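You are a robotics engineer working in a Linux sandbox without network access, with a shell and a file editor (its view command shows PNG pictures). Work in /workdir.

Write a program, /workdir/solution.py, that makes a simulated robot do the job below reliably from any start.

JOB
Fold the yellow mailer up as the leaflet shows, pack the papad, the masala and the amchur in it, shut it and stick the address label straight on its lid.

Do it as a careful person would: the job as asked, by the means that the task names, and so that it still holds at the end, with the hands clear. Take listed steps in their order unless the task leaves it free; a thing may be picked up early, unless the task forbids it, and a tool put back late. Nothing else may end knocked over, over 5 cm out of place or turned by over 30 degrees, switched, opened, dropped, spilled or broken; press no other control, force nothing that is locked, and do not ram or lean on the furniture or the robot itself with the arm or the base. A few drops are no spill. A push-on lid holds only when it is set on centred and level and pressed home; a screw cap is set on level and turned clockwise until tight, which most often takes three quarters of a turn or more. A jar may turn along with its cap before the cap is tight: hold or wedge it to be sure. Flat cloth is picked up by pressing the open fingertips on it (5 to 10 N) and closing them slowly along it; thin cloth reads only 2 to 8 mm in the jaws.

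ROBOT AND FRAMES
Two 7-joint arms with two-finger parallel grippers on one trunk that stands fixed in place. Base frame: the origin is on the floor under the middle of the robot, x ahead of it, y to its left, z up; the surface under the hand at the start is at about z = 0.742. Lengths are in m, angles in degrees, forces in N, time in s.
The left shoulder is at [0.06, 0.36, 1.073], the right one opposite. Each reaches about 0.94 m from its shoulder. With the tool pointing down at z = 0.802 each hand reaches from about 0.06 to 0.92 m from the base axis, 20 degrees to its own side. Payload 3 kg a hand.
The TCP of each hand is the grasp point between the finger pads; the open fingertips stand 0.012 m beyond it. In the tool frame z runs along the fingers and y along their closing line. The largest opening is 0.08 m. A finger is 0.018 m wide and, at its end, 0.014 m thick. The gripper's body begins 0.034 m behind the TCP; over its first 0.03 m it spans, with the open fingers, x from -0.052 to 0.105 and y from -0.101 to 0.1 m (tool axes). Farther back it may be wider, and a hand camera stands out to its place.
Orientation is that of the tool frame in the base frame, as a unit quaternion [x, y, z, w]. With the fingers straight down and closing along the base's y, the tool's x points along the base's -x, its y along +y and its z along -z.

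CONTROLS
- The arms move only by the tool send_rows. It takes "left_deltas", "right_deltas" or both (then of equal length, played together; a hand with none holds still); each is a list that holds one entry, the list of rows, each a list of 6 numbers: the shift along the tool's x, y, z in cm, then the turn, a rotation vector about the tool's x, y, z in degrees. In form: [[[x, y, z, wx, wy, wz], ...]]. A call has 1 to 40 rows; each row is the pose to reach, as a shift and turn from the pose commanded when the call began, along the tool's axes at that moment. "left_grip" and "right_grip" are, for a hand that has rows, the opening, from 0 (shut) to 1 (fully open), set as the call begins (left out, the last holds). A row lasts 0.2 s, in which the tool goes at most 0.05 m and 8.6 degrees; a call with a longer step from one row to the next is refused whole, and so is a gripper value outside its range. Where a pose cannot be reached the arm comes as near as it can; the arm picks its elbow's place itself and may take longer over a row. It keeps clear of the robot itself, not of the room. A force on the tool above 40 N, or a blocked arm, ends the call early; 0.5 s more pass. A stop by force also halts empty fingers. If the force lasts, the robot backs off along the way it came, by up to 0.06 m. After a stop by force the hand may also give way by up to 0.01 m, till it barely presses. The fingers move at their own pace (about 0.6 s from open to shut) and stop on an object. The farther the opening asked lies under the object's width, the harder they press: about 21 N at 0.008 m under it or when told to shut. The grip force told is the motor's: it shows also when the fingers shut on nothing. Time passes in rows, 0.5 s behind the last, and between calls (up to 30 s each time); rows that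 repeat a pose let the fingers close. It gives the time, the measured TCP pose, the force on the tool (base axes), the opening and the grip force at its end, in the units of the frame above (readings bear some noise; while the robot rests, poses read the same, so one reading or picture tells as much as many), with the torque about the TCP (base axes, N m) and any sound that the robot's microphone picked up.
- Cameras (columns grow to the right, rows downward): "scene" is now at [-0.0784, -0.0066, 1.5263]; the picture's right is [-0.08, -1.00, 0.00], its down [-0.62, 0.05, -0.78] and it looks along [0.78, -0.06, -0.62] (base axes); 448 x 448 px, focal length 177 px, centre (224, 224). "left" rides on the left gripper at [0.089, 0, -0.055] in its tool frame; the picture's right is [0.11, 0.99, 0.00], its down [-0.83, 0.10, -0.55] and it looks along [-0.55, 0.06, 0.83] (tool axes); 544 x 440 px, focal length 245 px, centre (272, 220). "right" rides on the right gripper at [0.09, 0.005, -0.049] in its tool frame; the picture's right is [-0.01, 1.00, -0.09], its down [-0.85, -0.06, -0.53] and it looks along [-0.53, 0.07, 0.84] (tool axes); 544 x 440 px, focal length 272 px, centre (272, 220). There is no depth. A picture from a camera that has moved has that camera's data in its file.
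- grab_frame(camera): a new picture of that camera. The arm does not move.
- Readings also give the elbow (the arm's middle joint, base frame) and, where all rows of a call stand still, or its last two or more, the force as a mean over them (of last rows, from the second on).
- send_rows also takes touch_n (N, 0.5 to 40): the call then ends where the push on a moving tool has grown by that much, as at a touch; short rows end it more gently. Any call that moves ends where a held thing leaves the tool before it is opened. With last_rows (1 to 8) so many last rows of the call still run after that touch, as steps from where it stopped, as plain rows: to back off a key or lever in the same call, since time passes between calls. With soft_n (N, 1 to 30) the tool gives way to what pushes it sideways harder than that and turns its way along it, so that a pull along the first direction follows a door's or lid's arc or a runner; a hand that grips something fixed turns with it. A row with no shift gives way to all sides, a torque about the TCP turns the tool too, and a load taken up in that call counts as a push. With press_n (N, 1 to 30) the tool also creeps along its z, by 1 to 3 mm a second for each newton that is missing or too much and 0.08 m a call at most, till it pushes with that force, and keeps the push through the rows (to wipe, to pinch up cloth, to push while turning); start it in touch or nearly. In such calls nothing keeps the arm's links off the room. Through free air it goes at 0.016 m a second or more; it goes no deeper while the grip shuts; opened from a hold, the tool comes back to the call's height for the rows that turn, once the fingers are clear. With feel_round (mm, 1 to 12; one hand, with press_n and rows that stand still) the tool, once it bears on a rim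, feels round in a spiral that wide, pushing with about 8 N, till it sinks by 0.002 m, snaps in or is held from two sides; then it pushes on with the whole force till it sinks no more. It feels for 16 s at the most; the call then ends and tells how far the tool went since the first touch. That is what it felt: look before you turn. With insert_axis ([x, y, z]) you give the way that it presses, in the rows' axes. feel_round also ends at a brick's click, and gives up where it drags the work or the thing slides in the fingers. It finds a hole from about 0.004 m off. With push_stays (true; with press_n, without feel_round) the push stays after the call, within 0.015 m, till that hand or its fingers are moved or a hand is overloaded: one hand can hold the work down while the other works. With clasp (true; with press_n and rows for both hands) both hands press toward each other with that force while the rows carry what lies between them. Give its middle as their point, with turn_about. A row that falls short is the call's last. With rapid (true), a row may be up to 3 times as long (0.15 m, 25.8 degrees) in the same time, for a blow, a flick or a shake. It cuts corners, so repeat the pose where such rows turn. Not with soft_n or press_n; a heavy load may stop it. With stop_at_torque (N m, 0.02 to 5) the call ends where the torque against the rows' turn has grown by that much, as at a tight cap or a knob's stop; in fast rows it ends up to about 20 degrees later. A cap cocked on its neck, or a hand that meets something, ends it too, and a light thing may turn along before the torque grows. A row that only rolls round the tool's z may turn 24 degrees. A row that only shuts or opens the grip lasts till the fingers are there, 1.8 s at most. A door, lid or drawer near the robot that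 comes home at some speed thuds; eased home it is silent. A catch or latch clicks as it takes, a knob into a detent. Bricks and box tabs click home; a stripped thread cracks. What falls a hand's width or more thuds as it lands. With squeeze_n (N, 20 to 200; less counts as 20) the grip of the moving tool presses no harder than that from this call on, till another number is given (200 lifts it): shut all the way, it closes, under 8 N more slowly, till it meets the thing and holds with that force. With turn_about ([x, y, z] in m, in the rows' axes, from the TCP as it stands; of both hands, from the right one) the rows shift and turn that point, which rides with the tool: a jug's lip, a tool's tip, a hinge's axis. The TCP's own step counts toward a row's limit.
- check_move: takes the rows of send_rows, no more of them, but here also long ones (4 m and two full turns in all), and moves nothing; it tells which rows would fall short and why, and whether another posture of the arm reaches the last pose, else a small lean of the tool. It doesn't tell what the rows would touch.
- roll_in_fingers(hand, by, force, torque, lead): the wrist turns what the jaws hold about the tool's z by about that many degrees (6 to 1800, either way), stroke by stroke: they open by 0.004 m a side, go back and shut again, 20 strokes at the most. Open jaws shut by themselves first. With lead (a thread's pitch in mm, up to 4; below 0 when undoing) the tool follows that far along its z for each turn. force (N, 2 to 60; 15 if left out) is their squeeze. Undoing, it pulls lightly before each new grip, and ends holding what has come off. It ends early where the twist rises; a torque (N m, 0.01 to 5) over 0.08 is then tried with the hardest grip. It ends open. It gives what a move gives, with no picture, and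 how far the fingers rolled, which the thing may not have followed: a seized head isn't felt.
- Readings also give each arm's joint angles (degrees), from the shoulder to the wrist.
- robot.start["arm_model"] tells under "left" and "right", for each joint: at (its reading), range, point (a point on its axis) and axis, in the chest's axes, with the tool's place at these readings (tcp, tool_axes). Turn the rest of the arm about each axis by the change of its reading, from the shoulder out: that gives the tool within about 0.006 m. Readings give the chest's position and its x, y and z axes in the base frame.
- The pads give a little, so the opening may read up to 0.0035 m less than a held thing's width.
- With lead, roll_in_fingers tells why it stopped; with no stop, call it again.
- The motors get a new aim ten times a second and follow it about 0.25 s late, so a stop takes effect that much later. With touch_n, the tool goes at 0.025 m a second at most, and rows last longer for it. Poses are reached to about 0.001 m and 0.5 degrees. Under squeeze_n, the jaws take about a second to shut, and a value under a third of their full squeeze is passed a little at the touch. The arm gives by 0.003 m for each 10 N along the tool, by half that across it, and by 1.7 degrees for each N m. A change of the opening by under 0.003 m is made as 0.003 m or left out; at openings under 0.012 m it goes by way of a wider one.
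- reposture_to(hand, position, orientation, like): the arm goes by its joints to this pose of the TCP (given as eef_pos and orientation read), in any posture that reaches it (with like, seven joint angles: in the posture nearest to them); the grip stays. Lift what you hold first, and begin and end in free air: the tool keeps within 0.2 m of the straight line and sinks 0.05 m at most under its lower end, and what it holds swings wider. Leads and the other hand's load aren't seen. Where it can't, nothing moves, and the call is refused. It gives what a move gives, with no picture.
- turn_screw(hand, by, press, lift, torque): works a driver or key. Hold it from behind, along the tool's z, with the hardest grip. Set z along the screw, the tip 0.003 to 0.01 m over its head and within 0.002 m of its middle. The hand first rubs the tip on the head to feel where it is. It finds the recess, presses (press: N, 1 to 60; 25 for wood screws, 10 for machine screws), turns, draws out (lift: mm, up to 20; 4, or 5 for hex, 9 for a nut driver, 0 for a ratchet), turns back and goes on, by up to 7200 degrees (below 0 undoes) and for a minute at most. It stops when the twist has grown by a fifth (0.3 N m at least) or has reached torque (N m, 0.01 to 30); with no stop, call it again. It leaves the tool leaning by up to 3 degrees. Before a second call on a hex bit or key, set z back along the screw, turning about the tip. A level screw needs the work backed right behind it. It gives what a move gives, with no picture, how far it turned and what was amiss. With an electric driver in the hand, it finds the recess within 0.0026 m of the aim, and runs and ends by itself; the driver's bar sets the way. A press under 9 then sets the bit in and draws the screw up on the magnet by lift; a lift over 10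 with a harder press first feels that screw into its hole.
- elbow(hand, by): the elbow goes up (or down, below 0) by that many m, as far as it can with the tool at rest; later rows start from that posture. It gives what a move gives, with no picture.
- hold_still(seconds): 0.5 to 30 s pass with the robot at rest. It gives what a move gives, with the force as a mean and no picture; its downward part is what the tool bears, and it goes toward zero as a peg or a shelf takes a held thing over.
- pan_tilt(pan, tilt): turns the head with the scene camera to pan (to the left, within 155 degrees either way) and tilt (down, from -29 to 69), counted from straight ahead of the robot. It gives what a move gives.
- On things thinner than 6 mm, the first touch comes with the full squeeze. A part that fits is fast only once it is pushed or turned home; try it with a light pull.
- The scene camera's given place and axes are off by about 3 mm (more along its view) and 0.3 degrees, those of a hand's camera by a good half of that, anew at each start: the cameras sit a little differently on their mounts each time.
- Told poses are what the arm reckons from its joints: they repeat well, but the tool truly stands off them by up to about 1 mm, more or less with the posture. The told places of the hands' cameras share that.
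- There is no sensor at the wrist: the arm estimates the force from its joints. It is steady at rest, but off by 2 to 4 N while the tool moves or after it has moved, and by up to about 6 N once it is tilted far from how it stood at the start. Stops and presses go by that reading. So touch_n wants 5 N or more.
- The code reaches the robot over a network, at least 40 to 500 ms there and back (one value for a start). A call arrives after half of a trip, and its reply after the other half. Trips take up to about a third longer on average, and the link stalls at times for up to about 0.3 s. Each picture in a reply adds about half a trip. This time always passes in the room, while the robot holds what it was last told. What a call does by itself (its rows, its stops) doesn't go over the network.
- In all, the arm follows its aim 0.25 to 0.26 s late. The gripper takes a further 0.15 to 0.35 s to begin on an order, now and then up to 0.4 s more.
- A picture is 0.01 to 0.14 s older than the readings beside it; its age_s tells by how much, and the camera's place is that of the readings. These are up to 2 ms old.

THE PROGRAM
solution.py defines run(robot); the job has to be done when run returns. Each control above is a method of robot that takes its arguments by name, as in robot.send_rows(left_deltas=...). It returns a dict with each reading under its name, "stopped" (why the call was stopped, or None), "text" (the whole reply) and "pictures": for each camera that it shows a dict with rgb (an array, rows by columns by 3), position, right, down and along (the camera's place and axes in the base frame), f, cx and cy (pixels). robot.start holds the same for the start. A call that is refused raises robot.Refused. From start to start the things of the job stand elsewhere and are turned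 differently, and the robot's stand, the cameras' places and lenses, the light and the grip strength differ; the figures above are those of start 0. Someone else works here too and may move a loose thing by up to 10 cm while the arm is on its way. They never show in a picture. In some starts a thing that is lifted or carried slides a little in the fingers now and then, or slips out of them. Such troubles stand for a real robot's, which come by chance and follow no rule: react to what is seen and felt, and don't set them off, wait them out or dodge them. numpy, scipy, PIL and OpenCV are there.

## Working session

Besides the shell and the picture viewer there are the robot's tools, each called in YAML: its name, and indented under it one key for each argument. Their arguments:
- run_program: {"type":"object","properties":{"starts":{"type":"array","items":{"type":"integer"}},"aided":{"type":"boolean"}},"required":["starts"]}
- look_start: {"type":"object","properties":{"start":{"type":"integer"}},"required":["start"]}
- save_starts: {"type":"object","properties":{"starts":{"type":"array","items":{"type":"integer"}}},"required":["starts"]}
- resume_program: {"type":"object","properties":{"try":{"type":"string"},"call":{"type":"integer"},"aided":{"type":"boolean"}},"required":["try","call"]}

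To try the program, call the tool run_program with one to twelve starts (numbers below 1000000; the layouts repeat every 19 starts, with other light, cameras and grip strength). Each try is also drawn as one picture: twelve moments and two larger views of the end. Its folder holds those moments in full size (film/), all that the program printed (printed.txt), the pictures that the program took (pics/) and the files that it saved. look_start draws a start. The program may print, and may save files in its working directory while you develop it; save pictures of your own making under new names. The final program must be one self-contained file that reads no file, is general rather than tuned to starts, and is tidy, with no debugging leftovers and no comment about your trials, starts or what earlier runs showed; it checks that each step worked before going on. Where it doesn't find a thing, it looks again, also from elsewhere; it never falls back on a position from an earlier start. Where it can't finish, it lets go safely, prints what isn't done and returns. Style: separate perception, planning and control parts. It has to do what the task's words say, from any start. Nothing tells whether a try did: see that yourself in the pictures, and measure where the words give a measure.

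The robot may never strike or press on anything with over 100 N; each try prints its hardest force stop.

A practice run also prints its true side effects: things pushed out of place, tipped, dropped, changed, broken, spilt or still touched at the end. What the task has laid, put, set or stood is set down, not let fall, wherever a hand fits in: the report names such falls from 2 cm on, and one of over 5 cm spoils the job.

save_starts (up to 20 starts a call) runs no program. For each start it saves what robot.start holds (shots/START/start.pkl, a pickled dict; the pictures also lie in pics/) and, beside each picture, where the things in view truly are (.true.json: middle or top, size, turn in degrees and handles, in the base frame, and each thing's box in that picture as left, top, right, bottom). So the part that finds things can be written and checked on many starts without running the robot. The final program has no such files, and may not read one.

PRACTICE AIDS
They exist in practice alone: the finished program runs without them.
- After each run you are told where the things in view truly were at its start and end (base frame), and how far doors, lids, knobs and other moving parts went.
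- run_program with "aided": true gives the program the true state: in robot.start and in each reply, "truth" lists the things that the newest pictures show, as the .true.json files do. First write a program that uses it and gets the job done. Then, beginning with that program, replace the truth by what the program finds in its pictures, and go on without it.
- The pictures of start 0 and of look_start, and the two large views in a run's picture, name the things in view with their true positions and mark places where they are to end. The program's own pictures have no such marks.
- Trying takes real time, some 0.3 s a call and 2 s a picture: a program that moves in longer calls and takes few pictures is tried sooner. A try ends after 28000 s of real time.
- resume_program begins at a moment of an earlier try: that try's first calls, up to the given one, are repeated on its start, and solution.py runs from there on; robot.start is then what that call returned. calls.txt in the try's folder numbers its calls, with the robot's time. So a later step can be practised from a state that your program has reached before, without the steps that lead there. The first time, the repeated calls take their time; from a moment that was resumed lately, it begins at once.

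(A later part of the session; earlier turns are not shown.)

```bash
cd /workdir && wc -l src/*.py && cat src/f_job.py
```

```text
   264 src/a_geometry.py
   256 src/b_fit.py
   189 src/c_room.py
   212 src/d_1folds.py
   193 src/d_2layout.py
   152 src/d_3pack.py
   158 src/e_arms.py
   584 src/f_job.py
    15 src/g_run.py
  2023 total


TRIES = 3
STIFFNESS = 3000                        # of an arm along its tool, N/m
ELBOW_OUT = 0.14                        # an elbow that stands outward keeps the wrist off the other arm
USUAL_BLANK = Mailer(0, 0, 0.742, 0, 0.178, 0.107, 0.058)
BLANK_SPREADS = dict(x=0.03, y=0.03, yaw=8, length=0.015, width=0.006, height=0.005)


class Job:
    """The steps of the job. Each begins by looking where things are, and ends by checking what it did."""

    def __init__(self, robot):
        self.robot, self.arms = robot, Arms(robot)
        self.go = self.arms.go
        self.box = self.room = self.label = None
        self.station = None         # where the mailer is folded: x, y, yaw
        self.carried = None         # the carton that was last taken and not let go
        self.roll = None            # which way round the hand holds the label
        self.cartons, self.views = {}, []

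    # ---- Small moves

    def nudge(self, hand, u=0., v=0., z=0., **options):
        self.go(hand, nudged(self.box, self.arms.aim[hand], u, v, z), **options)

    def jaws(self, hand, opening, **options):
        self.go(hand, self.arms.aim[hand], opening, hold=1, **options)

    def press(self, hand, pose, opening=JAWS, force=18, over=0.08):
        self.go(hand, [raised(pose, over), raised(pose, 0.004)], opening)
        self.go(hand, raised(pose, -force / STIFFNESS), step=0.0015)

    def bear(self, hand, force):
        """Goes down till the hand presses with about this force."""
        for _ in range(7):
            missing = force - self.arms.force(hand)[2]
            if missing < 0.2 * force:
                return
            self.nudge(hand, z=-max(0.0025, missing / STIFFNESS), step=0.002)
        raise Failed('found nothing to hold down')

    def hold_wall(self, hand, u, back=10):
        pose = wall_hold(self.box, hand, u, back)
        self.go(hand, [raised(pose, 0.03), raised(pose, 0.005)], JAWS)
        self.bear(hand, 6)
        self.nudge(hand, v=0.0025, step=0.002)
        self.bear(hand, 20)

    def leave_wall(self, hand):
        self.go(hand, [raised(self.arms.aim[hand], 0.03), standby_pose(self.box, hand)])

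    def feel_edge(self, hand, pose_at):
        """Moves a finger along pose_at(distance) till a panel's edge holds it back. Returns that distance."""
        way, done = unit(pose_at(0.01)[:3] - pose_at(0)[:3]), -0.007
        for distance in (0.0025, 0.005, 0.0075):
            self.go(hand, [pose_at(part) for part in np.arange(distance, done + 1e-4, -0.0025)[::-1]])
            done, reached = distance, (self.arms.pose(hand) - pose_at(0))[:3] @ way
            if distance - reached > 0.0015:
                return reached - 0.0003
        raise Failed('felt no edge')

    def feel_table(self, hand, pose, opening=None):
        """Sets the fingertips on the table. Returns how much higher than reckoned it is; beyond its edge, hardly any."""
        self.go(hand, [raised(pose, z) for z in (0.04, 0.004, 0.001, -0.0015, -0.0038)], opening)
        z = self.arms.pose(hand)[2] - pose[2] + 0.0002
        if z < -0.0029:
            z = 0
            self.go(hand, raised(pose, z))
        return z

    # ---- Looking

    def survey(self):
        """Finds and measures the blank, corrects the cameras by it, and finds everything else on the table."""
        arms = self.arms
        box, fit = find_blank(arms.look('scene'), USUAL_BLANK, BLANK_SPREADS)
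        middle = box.to_base((0, 0.05, 0)) if fit > 0.5 else np.array([0.6, 0, box.z])
        above = {hand: np.array([min(middle[0] - 0.03, 0.6), middle[1] - s * 0.25, box.z + 0.36, 0, 15, 0])
                 for hand, s in SIGN.items()}
        arms.move(above, JAWS)
        self.robot.pan_tilt(pan=math.degrees(math.atan2(middle[1], middle[0])), tilt=50)
        wide = [arms.look(camera) for camera in CAMERAS]
        box, fit = max((find_blank(view, USUAL_BLANK, BLANK_SPREADS) for view in wide), key=lambda found: found[1])
        box, found = fit_edges(box, dict(BLANK_SPREADS, z=0.01), wide, blank_edge)
        if quality(found) < 0.6:
            raise Failed('the flat mailer is not to be seen')
        views, feeler = list(wide), min(HANDS, key=lambda hand: abs(np.linalg.norm(box.origin[:2] - shoulder(hand)) - 0.55))
        self.go('right', shifted(above['right'], (0, -0.1, 0)))
        for hand, s in SIGN.items():
            for pose in measuring_poses(box, hand):
                self.go(hand, pose)
                views.append(arms.look(hand))
            if hand == feeler:
                touch = tip_pose(box.origin + CARD * UP, bearing(hand, box.origin))
                self.go(hand, [raised(touch, 0.04), raised(touch, 0.008)], 0)
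                if not self.go(hand, raised(touch, -0.015), step=0.0012, touch_n=7):
                    raise Failed('felt no table')
                box = box.but(z=tip_of(arms.pose(hand))[2] - CARD + 0.0003)
                self.go(hand, raised(touch, 0.2))
            self.go(hand, shifted(above[hand], (0, -0.1 * s, -0.1)), JAWS)
        self.box, found = fit_edges(box, BLANK_SPREADS, views, blank_edge, mounts=CAMERAS)
        if quality(found) < 0.7:
            for mount in arms.mounts.values():
                mount[:] = 0
            raise Failed('the pictures of the mailer do not agree')
        table = find_table(wide[:2], self.box)
        self.label, fit = find_label(wide[:2], table)
        self.room = Room(table, find_leaflet(wide, table), feeder_under(self.label))
        self.cartons = find_cartons(wide[:2], table, (self.room.leaflet, self.room.feeder))
        if fit < 0.5 or len(self.cartons) < len(CARTONS):
            raise Failed('the label or a carton is not to be seen')

    def track(self, **expected):
        """Looks where the mailer is now; `expected` are hinge angles that should have changed."""
        self.views = [self.arms.look(camera) for camera in CAMERAS]
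        box, fit = follow_mailer(self.box.but(**expected), self.views, expected)
        if fit < 0.42:
            raise Failed('the mailer is not where it was')
        self.box = box
        return box

    def watch(self, **expected):
        """Takes both hands high above the mailer's sides, and looks at it from there, or else from higher up."""
        poses = {hand: self.watch_pose(hand) for hand in HANDS}
        self.arms.move(poses, JAWS)
        with contextlib.suppress(Failed):
            return self.track(**expected)
        self.arms.move({hand: raised(pose, 0.1) for hand, pose in poses.items()})
        self.box = search_place(self.box.but(**expected), [self.arms.look(hand) for hand in HANDS], 0.28, 60)
        return self.track(**expected)

    def watch_pose(self, hand):
        return watch_pose(self.box.but(yaw=self.station[2]), hand)

    def unwind(self, hand):
        """Takes an arm, by its joints, from any posture in free air to where it watches."""
        self.arms.reposture(hand, self.watch_pose(hand), self.arms.usual_joints(hand, self.watch_pose(hand), 0))

    def ready(self, left=ELBOW_OUT, right=ELBOW_OUT):
        """Sets the elbows, and brings both hands down from where they watch."""
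        poses = {hand: standby_pose(self.box, hand) for hand in HANDS}
        for hand, out in zip(HANDS, (left, right)):
            self.arms.settle(hand, poses[hand], out)
        self.arms.move(poses, JAWS)
        return self.track()

    def folded(self, slack=10, **hinges):
        """Whether hinges are seen to rest near these angles."""
        box = self.watch(**hinges)
        return all(box.get(name) > angle - slack for name, angle in hinges.items())

    def rolled(self, hand):
        """Whether a side wall is seen to stay up."""
        before = self.box
        self.box = before.but(front=89, back=88, **{f'{hand}_{part}': 90 for part in ('rim', 'inner', 'front_ear', 'back_ear')})
        if self.folded(**{hand + '_outer': 90}):
            return True
        self.box = replace(self.box, angles=before.angles)
        self.track(**{f'{hand}_{part}': 0 for part in ('outer', 'rim', 'inner')})
        return False

    def packed(self, name):
        """Whether a carton is seen in the box, or else was let go in it and is not seen beside it."""
        box = self.watch()
        finds = [find_cartons([view], self.room.table, (), box.origin, 0.12, CARD) for view in self.views[:2]]
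        seen = [found[name] for found in finds if name in found] or [self.cartons[name]]
        return any(box.gap(carton.origin) < -0.02 for carton in seen)

    def labelled(self):
        """Whether the label is seen straight on the lid."""
        box = self.watch()
        label, fit = fit_label(self.views[:2], label_place(box))
        return fit > 0.4 and abs(wrap(label.yaw - box.yaw)) < 6

    def find_carton(self, name, hand):
        """Looks for a carton from above where it last was, then from higher up and all over the table."""
        last, room = self.cartons[name], self.room
        for twist, height, middle in ((0, 0.14, last.origin), (-30, 0.25, last.origin), (0, 0.36, None)):
            self.go(hand, carton_watch_pose(last.origin, hand, twist, height), JAWS)
            found = find_cartons([self.arms.look(hand)], room.table, (room.leaflet, room.feeder), middle)
            if name in found:
                self.cartons.update(found)
                return found[name]
        raise Failed(f'the {name} is not to be seen')

    # ---- Making room

    def take(self, name, hand):
        """Grips a carton across its width, and returns the hand's pose."""
        self.put_back()
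        carton = self.find_carton(name, hand)
        self.go(hand, raised(grip_pose(carton, hand), 0.09))
        views = [self.arms.look(hand)]
        self.go(hand, raised(grip_pose(carton, hand), 0.03))
        carton, fit = fit_carton(views + [self.arms.look(hand)], carton)
        if fit < 0.5:
            raise Failed(f'the {name} is no longer there')
        pose = grip_pose(carton, hand)
        others = [other for key, other in self.cartons.items() if key != name]
        self.go(hand, raised(pose, 0.018), grip_opening(carton, others), hold=1)
        if self.go(hand, pose, touch_n=12):
            raise Failed(f'met something beside the {name}')
        self.jaws(hand, 0, squeeze_n=20)
        if abs(self.arms.opening(hand) - carton.width) > 0.007:
            raise Failed(f'missed the {name}')
        self.arms.carrier, self.carried = hand, name
        self.cartons[name] = carton.but(width=self.arms.opening(hand) + 0.001)
        return pose

    def let_go(self, hand, opening):
        self.arms.carrier = self.carried = None
        self.jaws(hand, opening, squeeze_n=200)

    def set_down(self, place):
        hand, name = self.arms.carrier, self.carried
        self.go(hand, [raised(grip_pose(place, hand), z) for z in (0.035, 0.008, 0.001)])
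        self.let_go(hand, place.width + 0.02)
        self.cartons[name] = self.cartons[name].but(x=place.x, y=place.y, yaw=place.yaw)
        self.nudge(hand, z=0.13)

    def put_back(self):
        """If a carton is still in the hand after a failure, sets it down where it was taken."""
        if self.arms.carrier and self.carried:
            self.set_down(self.cartons[self.carried])

    def park(self, name, hand, place):
        self.go(OTHER[hand], aside_pose(self.box, OTHER[hand]))
        self.go(hand, raised(self.take(name, hand), 0.035))
        self.set_down(place)

    def make_room(self):
        """Chooses where the mailer is to be folded, and puts aside the cartons that lie in the way."""
        _, self.station, moves = plan_layout(self.box, self.room, self.cartons)
        for move in moves:
            self.attempt(f'put the {move[0]} aside', partial(self.park, *move))

    def slide(self, ways_at):
        """Presses on the mailer with both hands and takes it along their ways, which ways_at(height) gives.

        Returns the index of the poses that they reached.
        """
        for hand, way in ways_at(0.13).items():
            self.arms.settle(hand, way[0], ELBOW_OUT)
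        for height, step in ((0.13, 0.04), (0.008, 0.04), (0.0015, 0.0015)):
            self.arms.move({hand: way[0] for hand, way in ways_at(height).items()}, 0.008, step)
        ways = ways_at(0.0015)
        with contextlib.suppress(Failed):
            self.arms.move({hand: way[1:] for hand, way in ways.items()}, step=0.02, swing=6, eased=False)
        reached = sum(np.linalg.norm((way - self.arms.aim[hand])[:, :2], axis=1) for hand, way in ways.items()).argmin()
        self.arms.move({hand: raised(self.arms.aim[hand], 0.09) for hand in HANDS})
        return reached

    def drag(self):
        """Slides the blank to its station with both hands."""
        for _ in range(7):
            box, station = self.watch(), self.station
            if np.linalg.norm(box.origin[:2] - station[:2]) < 0.01 and abs(wrap(box.yaw - station[2])) < 3.5:
                return
            way = np.vstack([(box.x, box.y, box.yaw), plan_drag(box, station, self.room, self.cartons)])
            way = way[np.abs(way[:, 2] - box.yaw) < 70][:41]
            x, y, yaw = way[self.slide(partial(drag_poses, box, way))]
            self.box = box.but(x=x, y=y, yaw=wrap(box.yaw + 0.85 * (yaw - box.yaw)))
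            self.robot.pan_tilt(pan=math.degrees(math.atan2(y, x)), tilt=50)
        raise Failed('the mailer does not slide into place')

    # ---- Folding

    def pry(self, hand, pose_at, radius, bite, top):
        """Lifts a flat panel by friction on its edge, so far that it stays a little off the table."""
        z = self.feel_table(hand, pose_at(0, radius + 0.007))
        radius -= self.feel_edge(hand, lambda distance: pose_at(0, radius - distance, z))
        scale = 0.055 / radius
        self.go(hand, [pose_at(angle, radius - bite, z)
                       for angle in (2 * scale, 6 * scale, *np.arange(12 * scale, top, 7 * scale), top)])
        self.go(hand, [pose_at(angle, radius - bite * angle / top, z) for angle in (top - 8, top - 16, top - 24)]
                + [pose_at(top - 24, radius + 0.02, z)])

    def fold_front(self):
        box = self.ready(right=0.2)
        self.go('right', at(box, (0.1, -0.2, 0.1), 90), JAWS)
        if box.get('front') < 8:
            self.press('left', floor_hold(box, 'left', -0.035))
            self.nudge('left', v=-0.003)
            self.pry('right', *front_pry(box), bite=0.0038, top=35)
            self.nudge('left', z=0.015)
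            box = self.track(front=12)
            if box.get('front') < 3:
                raise Failed('the front wall did not lift')
        self.press('left', floor_hold(box, 'left', 0.012 - box.length / 2), over=0.01 if box.get('front') < 20 else 0.08)
        self.nudge('left', v=-0.003)
        self.go('right', nudged(box, front_pose(box, 5), v=-0.008), step=0.01)
< truncated lines 304-319 >
....aim['right'], 0.02), at(box, (0.19, -0.005, 0.03)), at(box, (0.19, 0, 0.08), 90)])
            box = self.track(back=38)
            if box.get('back') < 25:
                raise Failed('the back wall did not rise')
        self.press('right', panel_hold(box, 'right', 90, 10), 0.068, 16)
        self.go('left', [back_pose(box, angle) for angle in range(22, 151, 4)])
        self.arms.wait(11)
        self.go('left', [back_pose(box, angle) for angle in range(146, 57, -8)])
        self.nudge('left', -0.1, 0.01)
        self.nudge('right', z=0.09)
        self.go('left', raised(standby_pose(box, 'left'), 0.04))

    def swing_ear(self, hand, wall):
        box, s = self.box, SIGN[hand]
        first = ear_pose(box, hand, wall, -12)
        beside = nudged(box, first, u=s * 0.045, z=0.025)
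        self.go(hand, [beside, first], JAWS)
        self.go(hand, [ear_pose(box, hand, wall, angle) for angle in (*np.linspace(-5, 61, 10), *range(70, 141, 10))])
        self.arms.wait(8)
        self.go(hand, [ear_pose(box, hand, wall, angle) for angle in range(126, 65, -12)])
        self.go(hand, [nudged(box, self.arms.aim[hand], u=s * 0.07, z=0.01), beside])

    def fold_ear(self, hand, wall):
        box = self.ready(left=0. if hand == 'left' else ELBOW_OUT)
        if hand == 'left':
            self.press('right', panel_hold(box, 'right'), 0.064, 25, 0.07)
            self.swing_ear(hand, wall)
            self.nudge('right', z=0.1)
        elif wall == 'back':
            pose = crease_hold(box, 'left')
            way = [nudged(box, pose, v=-0.012, z=0.085), nudged(box, pose, v=-0.008, z=0.012)]
            self.go('left', way)
            self.press('left', pose, force=25, over=0.004)
            self.swing_ear(hand, wall)
            self.go('left', way[::-1] + [standby_pose(box, 'left')])
        else:
            self.hold_wall('left', 0.03)
            self.swing_ear(hand, wall)
            self.leave_wall('left')
        self.go(hand, standby_pose(box, hand))

    def roll_side(self, hand):
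        """Raises a side wall and rolls it over the ears, till its tabs click into the floor."""
        s, holder = SIGN[hand], OTHER[hand]
        self.hold_wall(holder, self.ready(left=0. if hand == 'left' else ELBOW_OUT).length / 2 - 0.028)
        box = self.track()
        hinge = box.length / 2
        z = self.feel_table(hand, side_pose(box, hand, hinge, bite=-0.007), SIDE_OPENING)
        hinge -= self.feel_edge(hand, lambda bite: raised(side_pose(box, hand, hinge, bite=bite), z))
        first, *strokes = side_strokes(box, hand, hinge)
        for stroke in [[raised(pose, z) for pose in first]] + strokes:
            self.go(hand, stroke)
        self.go(hand, at(box, (s * (hinge - 0.0115), SIDE_V, box.height - 0.032)), 0.028, step=0.002, hold=2)
        clicked = self.arms.heard
        if box.get(holder + '_outer') < 45:
            self.nudge(holder, v=0.005, step=0.002)
        else:
            self.leave_wall(holder)
        if not (clicked or self.lock(hand, s * (hinge - RIM / 2))):
            self.go(hand, sum(strokes[1:], [])[::-1], SIDE_OPENING)
            raise Failed(f'the {hand} wall does not click home')
        u = box.to_local(self.arms.pose(hand)[:3])[0] - s * 0.005
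        self.go(hand, lock_pose(box, hand, u, 0.006), 0.036)
        self.go(hand, lock_pose(box, hand, u, 0.075))
        self.leave_wall(holder)
        self.go(hand, standby_pose(box, hand), JAWS)

    def clicks(self, hand, pose, **options):
        """Presses toward a pose, as far as the force limit allows, and listens."""
        with contextlib.suppress(Failed):
            self.go(hand, pose, **options)
        return self.arms.heard

    def lock(self, hand, u):
        """Pinches the double wall, then presses its rim down with the palm while the fingers loosely guide it.

        Friction lets the tabs go only a little way each time, so both are repeated. Returns whether they clicked.
        """
        box, arms = self.box, self.arms
        for opening in (0.0132, 0.0136, 0.013, 0.014, 0.0132, 0.0146, 0.0128, 0.0138, 0.0134, 0.015):
            if self.clicks(hand, lock_pose(box, hand, u, 0.013), opening=0, step=0.002, hold=6):
                return True
            u, pinched = box.to_local(arms.pose(hand)[:3])[0], arms.opening(hand)
            if pinched < 0.0055:
                break
            self.go(hand, lock_pose(box, hand, u, 0.013), max(opening, pinched + 0.0035), hold=4)
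            for lean in (10, 12, 10, 12, 13, 14):
                if (self.clicks(hand, lock_pose(box, hand, u, 0.005, lean), step=0.003, swing=2)
                        or pinched < 0.0115 and self.clicks(hand, lock_pose(box, hand, u, -0.0065, lean), step=0.0015, hold=3)):
                    return True
                if pinched >= 0.0115 or arms.squeeze(hand) > 12:
                    break
            self.jaws(hand, arms.opening(hand) + 0.005)
            self.go(hand, lock_pose(box, hand, u, 0.013), step=0.004, swing=3)
        return False

    # ---- Packing and shutting

    def pack(self, name):
        hand, index = packing_hand(self.box, self.cartons[name]), list(CARTONS).index(name)
        s, box = SIGN[hand], self.ready()
        self.go(OTHER[hand], nudged(box, standby_pose(box, OTHER[hand]), u=-s * 0.06))
        self.go(hand, [raised(pose, 0.08) for pose in way_round(box, self.room, hand, grip_pose(self.cartons[name], hand))[:0:-1]])
        way = way_round(box, self.room, hand, self.take(name, hand))
        self.go(hand, way + [packing_pose(box, GRIP_BACK, s * 0.18, box.height + 0.035, -0.05)])
        box = self.track()
        places = plan_packing(box, [self.cartons[key].width for key in CARTONS], index)
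        u = places[0][0]
        self.go(hand, [packing_pose(box, GRIP_BACK, *place)
                       for place in ((u, box.height + 0.035, -0.02), (u, box.height + 0.012), places[0])])
        if places[1:]:
            self.go(hand, [packing_pose(box, GRIP_BACK, *place) for place in places[1:]], step=0.008)
        self.let_go(hand, self.cartons[name].width + 0.005)
        u = places[-1][0]
        self.cartons[name] = self.cartons[name].but(**dict(zip('xy', box.to_base((u, 0, 0)))))
        self.go(hand, [packing_pose(box, GRIP_BACK, *place) for place in ((u, box.height + 0.02), (u, box.height + 0.05, -0.02))])
        self.go(hand, standby_pose(box, hand), JAWS)

    def fold_wing(self, hand):
        s, holder = SIGN[hand], OTHER[hand]
        self.ready(*((0., 0.) if hand == 'left' else (0.2, ELBOW_OUT)))
        self.hold_wall(holder, 0.035, 18)
        box = self.track()
        first = wing_pose(box, hand, 0, 0.012)
        self.go(hand, [nudged(box, first, u=s * 0.035), first], JAWS)
        self.go(hand, [wing_pose(box, hand, angle) for angle in (*range(0, 40, 8), *range(40, 131, 10), 138, 143, 147, 151, 155)])
        self.arms.wait(9)
        self.go(hand, [wing_pose(box, hand, angle) for angle in range(126, 65, -12)])
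        self.nudge(hand, u=s * 0.05)
        self.leave_wall(holder)
        self.go(hand, standby_pose(box, hand))

    def fold_flap(self):
        self.hold_wall('left', self.ready(left=0.2).length / 2 - 0.022, 14)
        box = self.track()
        first = flap_pose(box, 2, 0, 0.03)
        self.go('right', [nudged(box, first, u=0.14), first, flap_pose(box, 2, 0, 0.005)], 0)
        self.go('right', flap_pose(box, 2, 0, -0.003), step=0.002)
        self.go('right', flap_way(box, (2, 0, -0.003), (15, 4, -0.004), (12, 25, -0.004), (5, 50, -0.004),
                                  (12, 78, -0.002), (28, 133, 0)))
        self.arms.wait(9)
        self.go('right', flap_way(box, (28, 133, 0), (20, 80, 0), (18, 60, 0.015)))
        self.nudge('right', z=0.03)
        self.leave_wall('left')

    def tuck(self):
        box = self.ready()
        self.go('right', [nudged(box, knee_pose(box, 9, 76, 0.056), u=u, z=z) for u, z in ((0.2, 0.03), (0, 0.03), (0, 0.003))],
                0.056)
        self.go('right', [knee_pose(box, 9 + more / 4, 76 + more, 0.056) for more in range(5, 45, 6)])
        self.go('right', knee_pose(box, 23, 120, 0.04), 0.04, step=0.002, hold=2)
        self.go('right', [knee_pose(box, lid, 120, 0.04) for lid in (*range(28, 61, 4), 63, 66)])
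        self.go('right', tuck_way(box, 0.04), step=0.003, swing=3)
        self.nudge('right', v=-0.002, z=0.06)
        self.jaws('right', 0)
        shut = at(box, (0, 0.02 - box.width / 2, box.height + 0.002), 90)
        self.go('right', [raised(shut, 0.006), shut], step=0.004)
        self.arms.wait(4)
        self.nudge('right', z=0.08)
        self.box = box.but(flap=90)

    # ---- Labelling

    def turn_box(self):
        change = plan_turning(self.arms.models['right'], self.box, self.room)
        if change:
            self.slide(partial(turning_poses, self.box, change))
            self.box = self.box.but(yaw=self.box.yaw + 0.8 * change)
            self.watch()

    def take_label(self):
        """Peels the label off its feeder by the end that stands out."""
        box, arms, views = self.ready(), self.arms, []
        for twist in (-35, 35):
            self.go('right', carton_watch_pose(self.label.origin, 'right', twist, 0.12))
            views.append(arms.look('right'))
        label, fit = fit_label(views, self.label, (8, 5, 3, 2, 1.3, 1))
        if fit < 0.6:
            self.label = max(find_label(views, self.room.table), (self.label, 0.6), key=lambda found: found[1])[0]
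            raise Failed('the label is not where it was')
        cost, self.roll, (high, before, grip, lifted), taking = plan_label(arms.models['right'], label, box, self.room)
        if math.isinf(cost):
            raise Failed('the label is out of reach')
        self.nudge('right', z=0.06)
        upright = arms.aim['right'], arms.joints('right')
        arms.reposture('right', high, taking)
        self.go('right', [before, grip], 0.028)
        with contextlib.suppress(Failed):       # the jolt as the label comes away may count as an overload
            self.go('right', [raised(grip, z) for z in (0, 0.002, 0.006)], 0, hold=2)
        self.go('right', lifted, 0, step=0.015)
        arms.carrier = 'right'
        arms.reposture('right', *upright)
        if fit_label([arms.look('right')], label)[1] > 0.7:
            arms.carrier = None
            raise Failed('the label stayed on its feeder')
        self.go('right', self.watch_pose('right'))

    def lay_label(self):
        """Lays the label's far end on the lid, and holds it there with the left hand while the right lets go."""
        box, arms = self.box, self.arms
        high, low, *way = label_lay_way(box, self.roll)
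        arms.reposture('right', high, plan_laying(arms.models['right'], box, self.room, self.roll)[1])
        self.go('left', [at(box, (-0.2, 0, 0.14), -110), nudged(box, dab_pose(box, 0.05, 0.05, 18), u=-0.1)], 0)
        self.go('right', low)
        if np.linalg.norm(self.track().origin - box.origin) > 0.006:
            raise Failed('the mailer has moved')
        held, fit = find_held_label(self.views[0].within(*label_frame(box, low)), LABEL_GRIP)
        correction = label_correction(box, low, held) * (fit > 0.6 and abs(held.yaw) > 4)
        self.go('right', way + correction)
        self.go('left', [dab_pose(box, 0.03, 0.03, 20), dab_pose(box, 0.022, 0.008, 20)])
        self.go('left', dab_pose(box, 0.022, 0, 20), step=0.002)
        arms.carrier = None
        for pose, step, hold in zip(label_leave_way(box, self.roll), (0.003, 0.0015, 0.003, 0.03), (3, 0, 0, 0)):
            with contextlib.suppress(Failed):
                self.go('right', pose + correction, 0.006, step=step, hold=hold)

    def press_label(self):
        box = self.box
        self.unwind('right')
        for v in np.linspace(0.028, -0.028, 5):
            self.go('left', [raised(self.arms.aim['left'], 0.012), dab_pose(box, v, 0.012), dab_pose(box, v, 0.003)], 0.012)
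            self.go('left', dab_pose(box, v, -0.003), step=0.002)
        self.go('left', [dab_pose(box, 0, 0.05), at(box, (-0.2, 0, 0.14), -140)])

    # ---- The whole job

    def withdraw(self):
        """Lifts the hands off the work, first the one that moved last while the other still holds it down."""
        level = (self.box or USUAL_BLANK).z + 0.27
        for hands, most in ((self.arms.moved, 0.07), (HANDS, 0.12)):
            poses = {hand: self.arms.aim[hand] for hand in hands}
            with contextlib.suppress(Failed):
                self.arms.move({hand: raised(pose, np.clip(level - pose[2], 0, most)) for hand, pose in poses.items()}, step=0.015)
        for hand in HANDS * (self.station is not None):
            try:
                self.go(hand, self.watch_pose(hand), JAWS)
            except Failed:
                with contextlib.suppress(Failed):
                    self.unwind(hand)

    def attempt(self, title, step, worked=None):
        """Does a step till `worked` says that it has. Steps without such a check fail by themselves."""
        for _ in range(TRIES):
            try:
                step()
                if worked is None:
                    return
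            except Failed as error:
                print(f'While trying to {title}: {error}')
                self.withdraw()
            with contextlib.suppress(Failed):
                if worked is not None and worked():
                    return
        raise GaveUp(title)

    def steps(self):
        """The steps in the leaflet's order: what each does, the action, and its check."""
        yield 'find the things', self.survey
        yield 'make room', self.make_room
        yield 'slide the mailer into reach', self.drag
        yield 'fold up the front wall', self.fold_front, partial(self.folded, front=82)
        yield 'fold up the back wall', self.fold_back, partial(self.folded, back=82, lid=4)
        for hand, wall in itertools.product(HANDS[::-1], ('back', 'front')):
            yield (f'fold in the {hand} {wall} ear', partial(self.fold_ear, hand, wall),
                   partial(self.folded, 14, **{f'{hand}_{wall}_ear': 81}))
        for hand in HANDS:
            yield f'roll the {hand} wall over', partial(self.roll_side, hand), partial(self.rolled, hand)
        for name in CARTONS:
            yield f'pack the {name}', partial(self.pack, name), partial(self.packed, name)
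        for hand in HANDS[::-1]:
            yield f'fold in the {hand} wing', partial(self.fold_wing, hand), partial(self.folded, **{hand + '_wing': 91})
        yield 'fold the flap', self.fold_flap, partial(self.folded, 16, flap=76, lid=9)
        yield 'shut the lid', self.tuck, partial(self.folded, 5, lid=90)
        yield 'turn the box for labelling', self.turn_box
        yield 'take the label', self.take_label, lambda: self.arms.carrier
        yield 'lay the label on the lid', self.lay_label
        yield 'press the label on straight', self.press_label, self.labelled
```

```bash
cd /workdir && cat src/e_arms.py src/g_run.py; cat dev/mk.sh dev/lg.sh; cat dev/x_job.py
```

```text
# ======================================================================================
# Control
# ======================================================================================

class Failed(Exception):
    """A step did not work."""


class GaveUp(Exception):
    """A step did not work however often it was tried."""


def gentle_shares(distance, angle, step, swing):
    """Shares of a straight move, one for each row, that start and end gently."""
    distance = max(distance, 1e-6)
    longest = min(step, swing * distance / max(angle, 1e-6))
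    if distance <= min(0.012, longest) * (1 + 1e-6):
        return [1.]
    for count in range(2, 9999):
        row = np.arange(count)
        sizes = np.minimum(0.006 + 0.011 * np.minimum(row + 0.6, count - 1 - row), longest)
        if sizes.sum() >= distance * (1 - 1e-6):
            break
    return np.cumsum(sizes) / sizes.sum()


class Arms:
    """Moves the hands through poses of the base frame, and reads the robot's senses."""

    def __init__(self, robot):
        self.robot = robot
        self.reply = robot.hold_still(seconds=0.5)
        self.aim = {hand: self.pose(hand) for hand in HANDS}
        self.mounts = {camera: np.zeros(6) for camera in CAMERAS}
        self.models = {hand: ArmModel(robot.start['arm_model'][hand], self.reply['chest position']) for hand in HANDS}
        self.carrier = None         # the hand that carries something
        self.heard = False          # whether the last move made a sound
        self.moved = HANDS          # the hands that moved last

    def pose(self, hand):
        position = np.array(self.reply[hand + '_eef_pos'])
        axes = Rotation.from_quat(self.reply[hand + '_orientation']).as_matrix()
        return pose_of(position, axes, bearing(hand, position) - SIGN[hand] * self.joints(hand)[6])

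    def joints(self, hand):
        return np.array(self.reply[hand + '_joint angles'])

    def force(self, hand):
        return np.array(self.reply[hand + '_force'])

    def opening(self, hand):
        return self.reply[hand + '_gripper_width']

    def squeeze(self, hand):
        return self.reply[hand + '_finger_force']

    def look(self, camera):
        picture = self.robot.grab_frame(camera=camera)['pictures'][camera]
        balls = [hand_balls(self.pose(hand), self.opening(hand)) for hand in HANDS]
        balls += [self.models[hand].balls(self.joints(hand)) for hand in HANDS]
        return View(camera, picture, self.mounts[camera], np.vstack(balls))

    def wait(self, seconds):
        self.reply = self.robot.hold_still(seconds=seconds)

    def rows(self, hand, poses):
        start, axes = self.aim[hand][:3], tool_axes(self.aim[hand])
        return [np.r_[(pose[:3] - start) @ axes * 100,
                      Rotation.from_matrix(axes.T @ tool_axes(pose)).as_rotvec(degrees=True)].tolist() for pose in poses]

    def path(self, ways, step, swing, eased=True):
        """The poses of the hands in `ways`, row by row."""
        path = [np.array([self.aim[hand] for hand in ways])]
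        ways = [np.atleast_2d(way) for way in ways.values()]
        for index in range(max(map(len, ways))):
            start = path[-1]
            change = np.array([way[min(index, len(way) - 1)] for way in ways]) - start
            angle = (np.abs(change[:, 3]) + np.linalg.norm(change[:, 4:], axis=1)).max()
            shares = gentle_shares(np.linalg.norm(change[:, :3], axis=1).max(), angle, step, swing) if eased else [1.]
            path += [start + share * change for share in shares]
        return path[1:]

    def move(self, ways, opening=None, step=0.04, swing=8., hold=0, eased=True, **options):
        """Takes each hand in `ways` through its poses. Returns whether a touch that was asked for ended the move."""
        path = self.path(ways, step, swing, eased)
        path, restarts, self.heard, self.moved = np.array(path + path[-1:] * hold), 0, False, list(ways)
        while len(path):
            turned = np.abs(path[:40] - [self.aim[hand] for hand in ways])[..., 3:].sum(-1).max(-1)
            count = np.cumprod(turned < 150).sum()
            order = dict(options)
            for index, hand in enumerate(ways):
                order[hand + '_deltas'] = [self.rows(hand, path[:count, index])]
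                if opening is not None and hand != self.carrier:
                    order[hand + '_grip'] = float(np.clip(opening / JAWS, 0, 1))
            try:
                self.reply = self.robot.send_rows(**order)
            except self.robot.Refused as refusal:
                raise Failed(refusal) from None
            self.aim.update(zip(ways, path[count - 1]))
            stopped, self.heard = self.reply['stopped'], self.heard or 'heard' in self.reply
            short = [int(re.search(r'\d+', text).group()) for key, text in self.reply.items() if 'out of reach' in key]
            if stopped or short:
                self.aim.update({hand: self.pose(hand) for hand in (HANDS if stopped else ways)})
            if short and not stopped:
                restarts += 1
                path = path[min(short) + restarts // 2:]
                if restarts > 8:
                    raise Failed('an arm does not reach')
                path = np.array(self.path(dict(zip(ways, path.swapaxes(0, 1))), step, swing))
            elif not stopped:
                path = path[count:]
            elif 'held thing' in stopped and self.carrier:
                self.carrier = None
                raise Failed(stopped)
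            elif 'held thing' in stopped and restarts < 3:
                restarts += 1
                apart = np.abs(path[:count] - [self.aim[hand] for hand in ways])[..., :3].sum((1, 2))
                path = path[apart.argmin():]
            elif 'touch_n' in options:
                return True
            else:
                raise Failed(stopped)
        return False

    def go(self, hand, way, opening=None, **options):
        return self.move({hand: way}, opening, **options)

    def reposture(self, hand, pose, joints, splits=2):
        """Takes an arm by its joints to a pose and posture; where the robot finds no way, in several parts."""
        if joints is None:
            raise Failed('an arm does not reach')
        try:
            self.reply = self.robot.reposture_to(hand=hand, position=pose[:3].tolist(), like=joints.tolist(),
                                                 orientation=Rotation.from_matrix(tool_axes(pose)).as_quat().tolist())
            self.aim[hand] = pose.copy()
        except self.robot.Refused as refusal:
            if not splits:
                raise Failed(refusal) from None
            model, mean = self.models[hand], (self.joints(hand) + joints) / 2
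            half = pose_of(raised((self.aim[hand] + pose) / 2, 0.04)[:3], model.place(mean)[2], pose[3])
            self.reposture(hand, half, model.reach(half, mean), splits - 1)
            self.reposture(hand, pose, joints, splits - 1)

    def usual_joints(self, hand, pose, out):
        """The joint angles for a pose with the wrist unwound and the elbow so far outward, or None."""
        near = np.array([20 - 400 * out, 25, 400 * out, 125, 0, 50, SIGN[hand] * (bearing(hand, pose) - pose[3])])
        return self.models[hand].reach(pose, near, -SIGN[hand] * out)

    def settle(self, hand, goal, out):
        """Takes, in free air, the posture from which the arm arrives at a pose with its elbow so far outward."""
        wanted = self.usual_joints(hand, goal, out)
        for pose in np.linspace(goal, self.aim[hand], 10):
            wanted = None if wanted is None else self.models[hand].reach(pose, wanted)
        if wanted is not None and np.abs(wanted - self.joints(hand)).max() > 6:
            with contextlib.suppress(Failed):
                self.reposture(hand, self.aim[hand], wanted, 0)


def run(robot):
    job = Job(robot)
    steps = list(job.steps())
    try:
        while steps:
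            job.attempt(*steps[0])
            del steps[0]
        print('The mailer is folded, packed, shut and labelled.')
    except GaveUp:
        with contextlib.suppress(Failed):
            job.put_back()
        job.withdraw()
        print('Not done:', '; '.join(title for title, *_ in steps))
#!/bin/bash
# mk.sh TRUTH FIRST LAST FROM
cd /workdir; (cat src/[a-f]_*.py dev/spy.py; echo "TRUTH,FIRST,LAST,FROM=${1:-0},${2:-0},${3:-99},'$4'"; cat dev/x_job.py $X) > solution.py; python3 -m py_compile solution.py
#!/bin/bash
# lg.sh RUN START [maxlines]: only the noteworthy log lines
python3 - "$@" <<'P'
import sys,re
L=open(f'/workdir/runs/{sys.argv[1]}_start{sys.argv[2]}/log.txt').read().split('\n'); head=None; o=[]; last=None
for l in L:
    if l.startswith('=='): head=l; 
    big=False; m=re.search(r'\] \w+ (?:moved )?(-?[\d.]+),(-?[\d.]+),(-?[\d.]+)',l)
    if m: big=max(abs(float(x)) for x in m.groups())>float(sys.argv[4] if len(sys.argv)>4 else 6)
    if ('!!' in l or 'STOP' in l and 'survey' not in l or '##' in l or 'FAILED' in l or big or 'END' in l or 'tilt' in l or 'Error' in l or 'File' in l):
        l=re.sub(r"hand out of reach, row \d+ \(row \d+:","REACH",l).replace("'","").replace('the force on the tool','F')[:125]; k=re.sub(r'[-\d.]+','',l)[:45]
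        if k==last: continue
        last=k
        if head and head!=l: o.append(head)
        head=None; o.append(l)
print('---',sys.argv[2]); print('\n'.join(o[:int(sys.argv[3]) if len(sys.argv)>3 else 25]))
P
ANGLE={'front wall':'front','back wall':'back','lid':'lid','tuck flap':'flap'}
for h_ in HANDS: ANGLE.update({f'{h_} {a}':f'{h_}_{b}' for a,b in (('outer wall','outer'),('wall top','rim'),('inner wall','inner'),('front ear','front_ear'),('back ear','back_ear'),('lid wing','wing'))})
def short(k): return ''.join(w[0] for w in k.split('_')) if '_' in k else k[:2]
_fm=follow_mailer
def follow_mailer(*a):
    global Q
    b,Q=_fm(*a); return b,Q
_fh=find_held_label
def find_held_label(*a):
    b,q=_fh(*a); log(f'  held label {b.x*1000:.1f} {b.y*1000:.1f} {b.yaw:.1f} q{q:.2f}'); return b,q
class Dev(Job):
    def labelled(s):
        r=super().labelled(); l,q=fit_label(s.views[:2],label_place(s.box)); log('  label',(s.box.to_local(l.origin)*1000).round(1),f'{wrap(l.yaw-s.box.yaw):.1f} q{q:.2f}',r); return r
    def track(s,**e):
        prior=s.box; n=s.robot.n
        try: super().track(**e)
        finally:
            with open('tracks.pkl','ab') as f: pickle.dump((n,s.robot.n,vars(prior),e,vars(s.box),{k:v.copy() for k,v in s.arms.mounts.items()}),f)
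        T=s.robot.T; b=s.box
        if 'yellow mailer' in T:
            m=T['yellow mailer']; t=b.but(x=m['centre'][0],y=m['centre'][1],yaw=m['yaw'],**{ANGLE[k]:T[k]['now'] for k in ANGLE if k in T and T[k]['n']>n})
            d=(b.to_local(t.origin)*1000)[:2]
            log(f'[{s.robot.n}]',sys._getframe(1).f_code.co_name,f'{d[0]:.1f},{d[1]:.1f},{wrap(t.yaw-b.yaw):.1f} q{Q:.2f}',*(['tilt',m['tilt']] if m['tilt'] else []),*[f'{short(k)}={t.get(k):.0f}/{b.get(k):.0f}' for k in t.angles if k in e or abs(t.get(k)-b.get(k))>4])
            if TRUTH: s.box=t
        else:
            d=(prior.to_local(b.origin)*1000)[:2]
            log(f'[{s.robot.n}]',sys._getframe(1).f_code.co_name,f'moved {d[0]:.1f},{d[1]:.1f},{wrap(b.yaw-prior.yaw):.1f} q{Q:.2f}',*[f'{short(k)}={b.get(k):.0f}' for k in b.angles if k in e or abs(prior.get(k)-b.get(k))>4])
        return s.box
    def feel_edge(s,*a):
        r=super().feel_edge(*a); log(f'  edge {r*1000:.1f}'); return r
    def feel_table(s,*a):
        r=super().feel_table(*a); log(f'  table {r*1000:.1f}'); return r
    def save(s,i):
        if s.box: pickle.dump(dict(box=vars(s.box),room=[vars(b) for b in vars(s.room).values()],label=vars(s.label),cartons={k:vars(c) for k,c in s.cartons.items()},mounts=s.arms.mounts,station=s.station,roll=s.roll,carrier=s.arms.carrier),open(f'state{i}.pkl','wb'))
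    def restore(s,f):
        d=pickle.load(open(f,'rb')); s.box=Mailer(**d['box']); s.room=Room(*[Block(**b) for b in d['room']]); s.label=Block(**d['label']); s.cartons={k:Block(**c) for k,c in d['cartons'].items()}; s.station=d['station']; s.roll=d.get('roll'); s.arms.carrier=d.get('carrier')
        for k in d['mounts']: s.arms.mounts[k][:]=d['mounts'][k]
def last_box(run,call):
    f=open(f'/workdir/runs/{run}/tracks.pkl','rb'); b=None
    try:
        while 1:
            t=pickle.load(f)
            if t[1]<=call: b=t[4]
    except EOFError: return Mailer(**b)
def run(robot):
    import traceback
    robot=Spy(robot); job=Dev(robot)
    if FIRST: job.restore(f'/workdir/runs/{FROM}/state{FIRST}.pkl')
    try:
        if 'custom' in globals(): return custom(job)
        for i,a in list(enumerate(job.steps()))[FIRST:LAST]:
            job.save(i); log(f'== {i} @{robot.n} t={job.arms.reply["time"]:.0f}',getattr(a[1],'func',a[1]).__name__); job.attempt(*a)
        job.save(i+1); log(f'== {i+1} @{robot.n} t={job.arms.reply["time"]:.0f} END')
    except (Failed,GaveUp) as e: log('FAILED',e)
    except Exception: log(traceback.format_exc())
```

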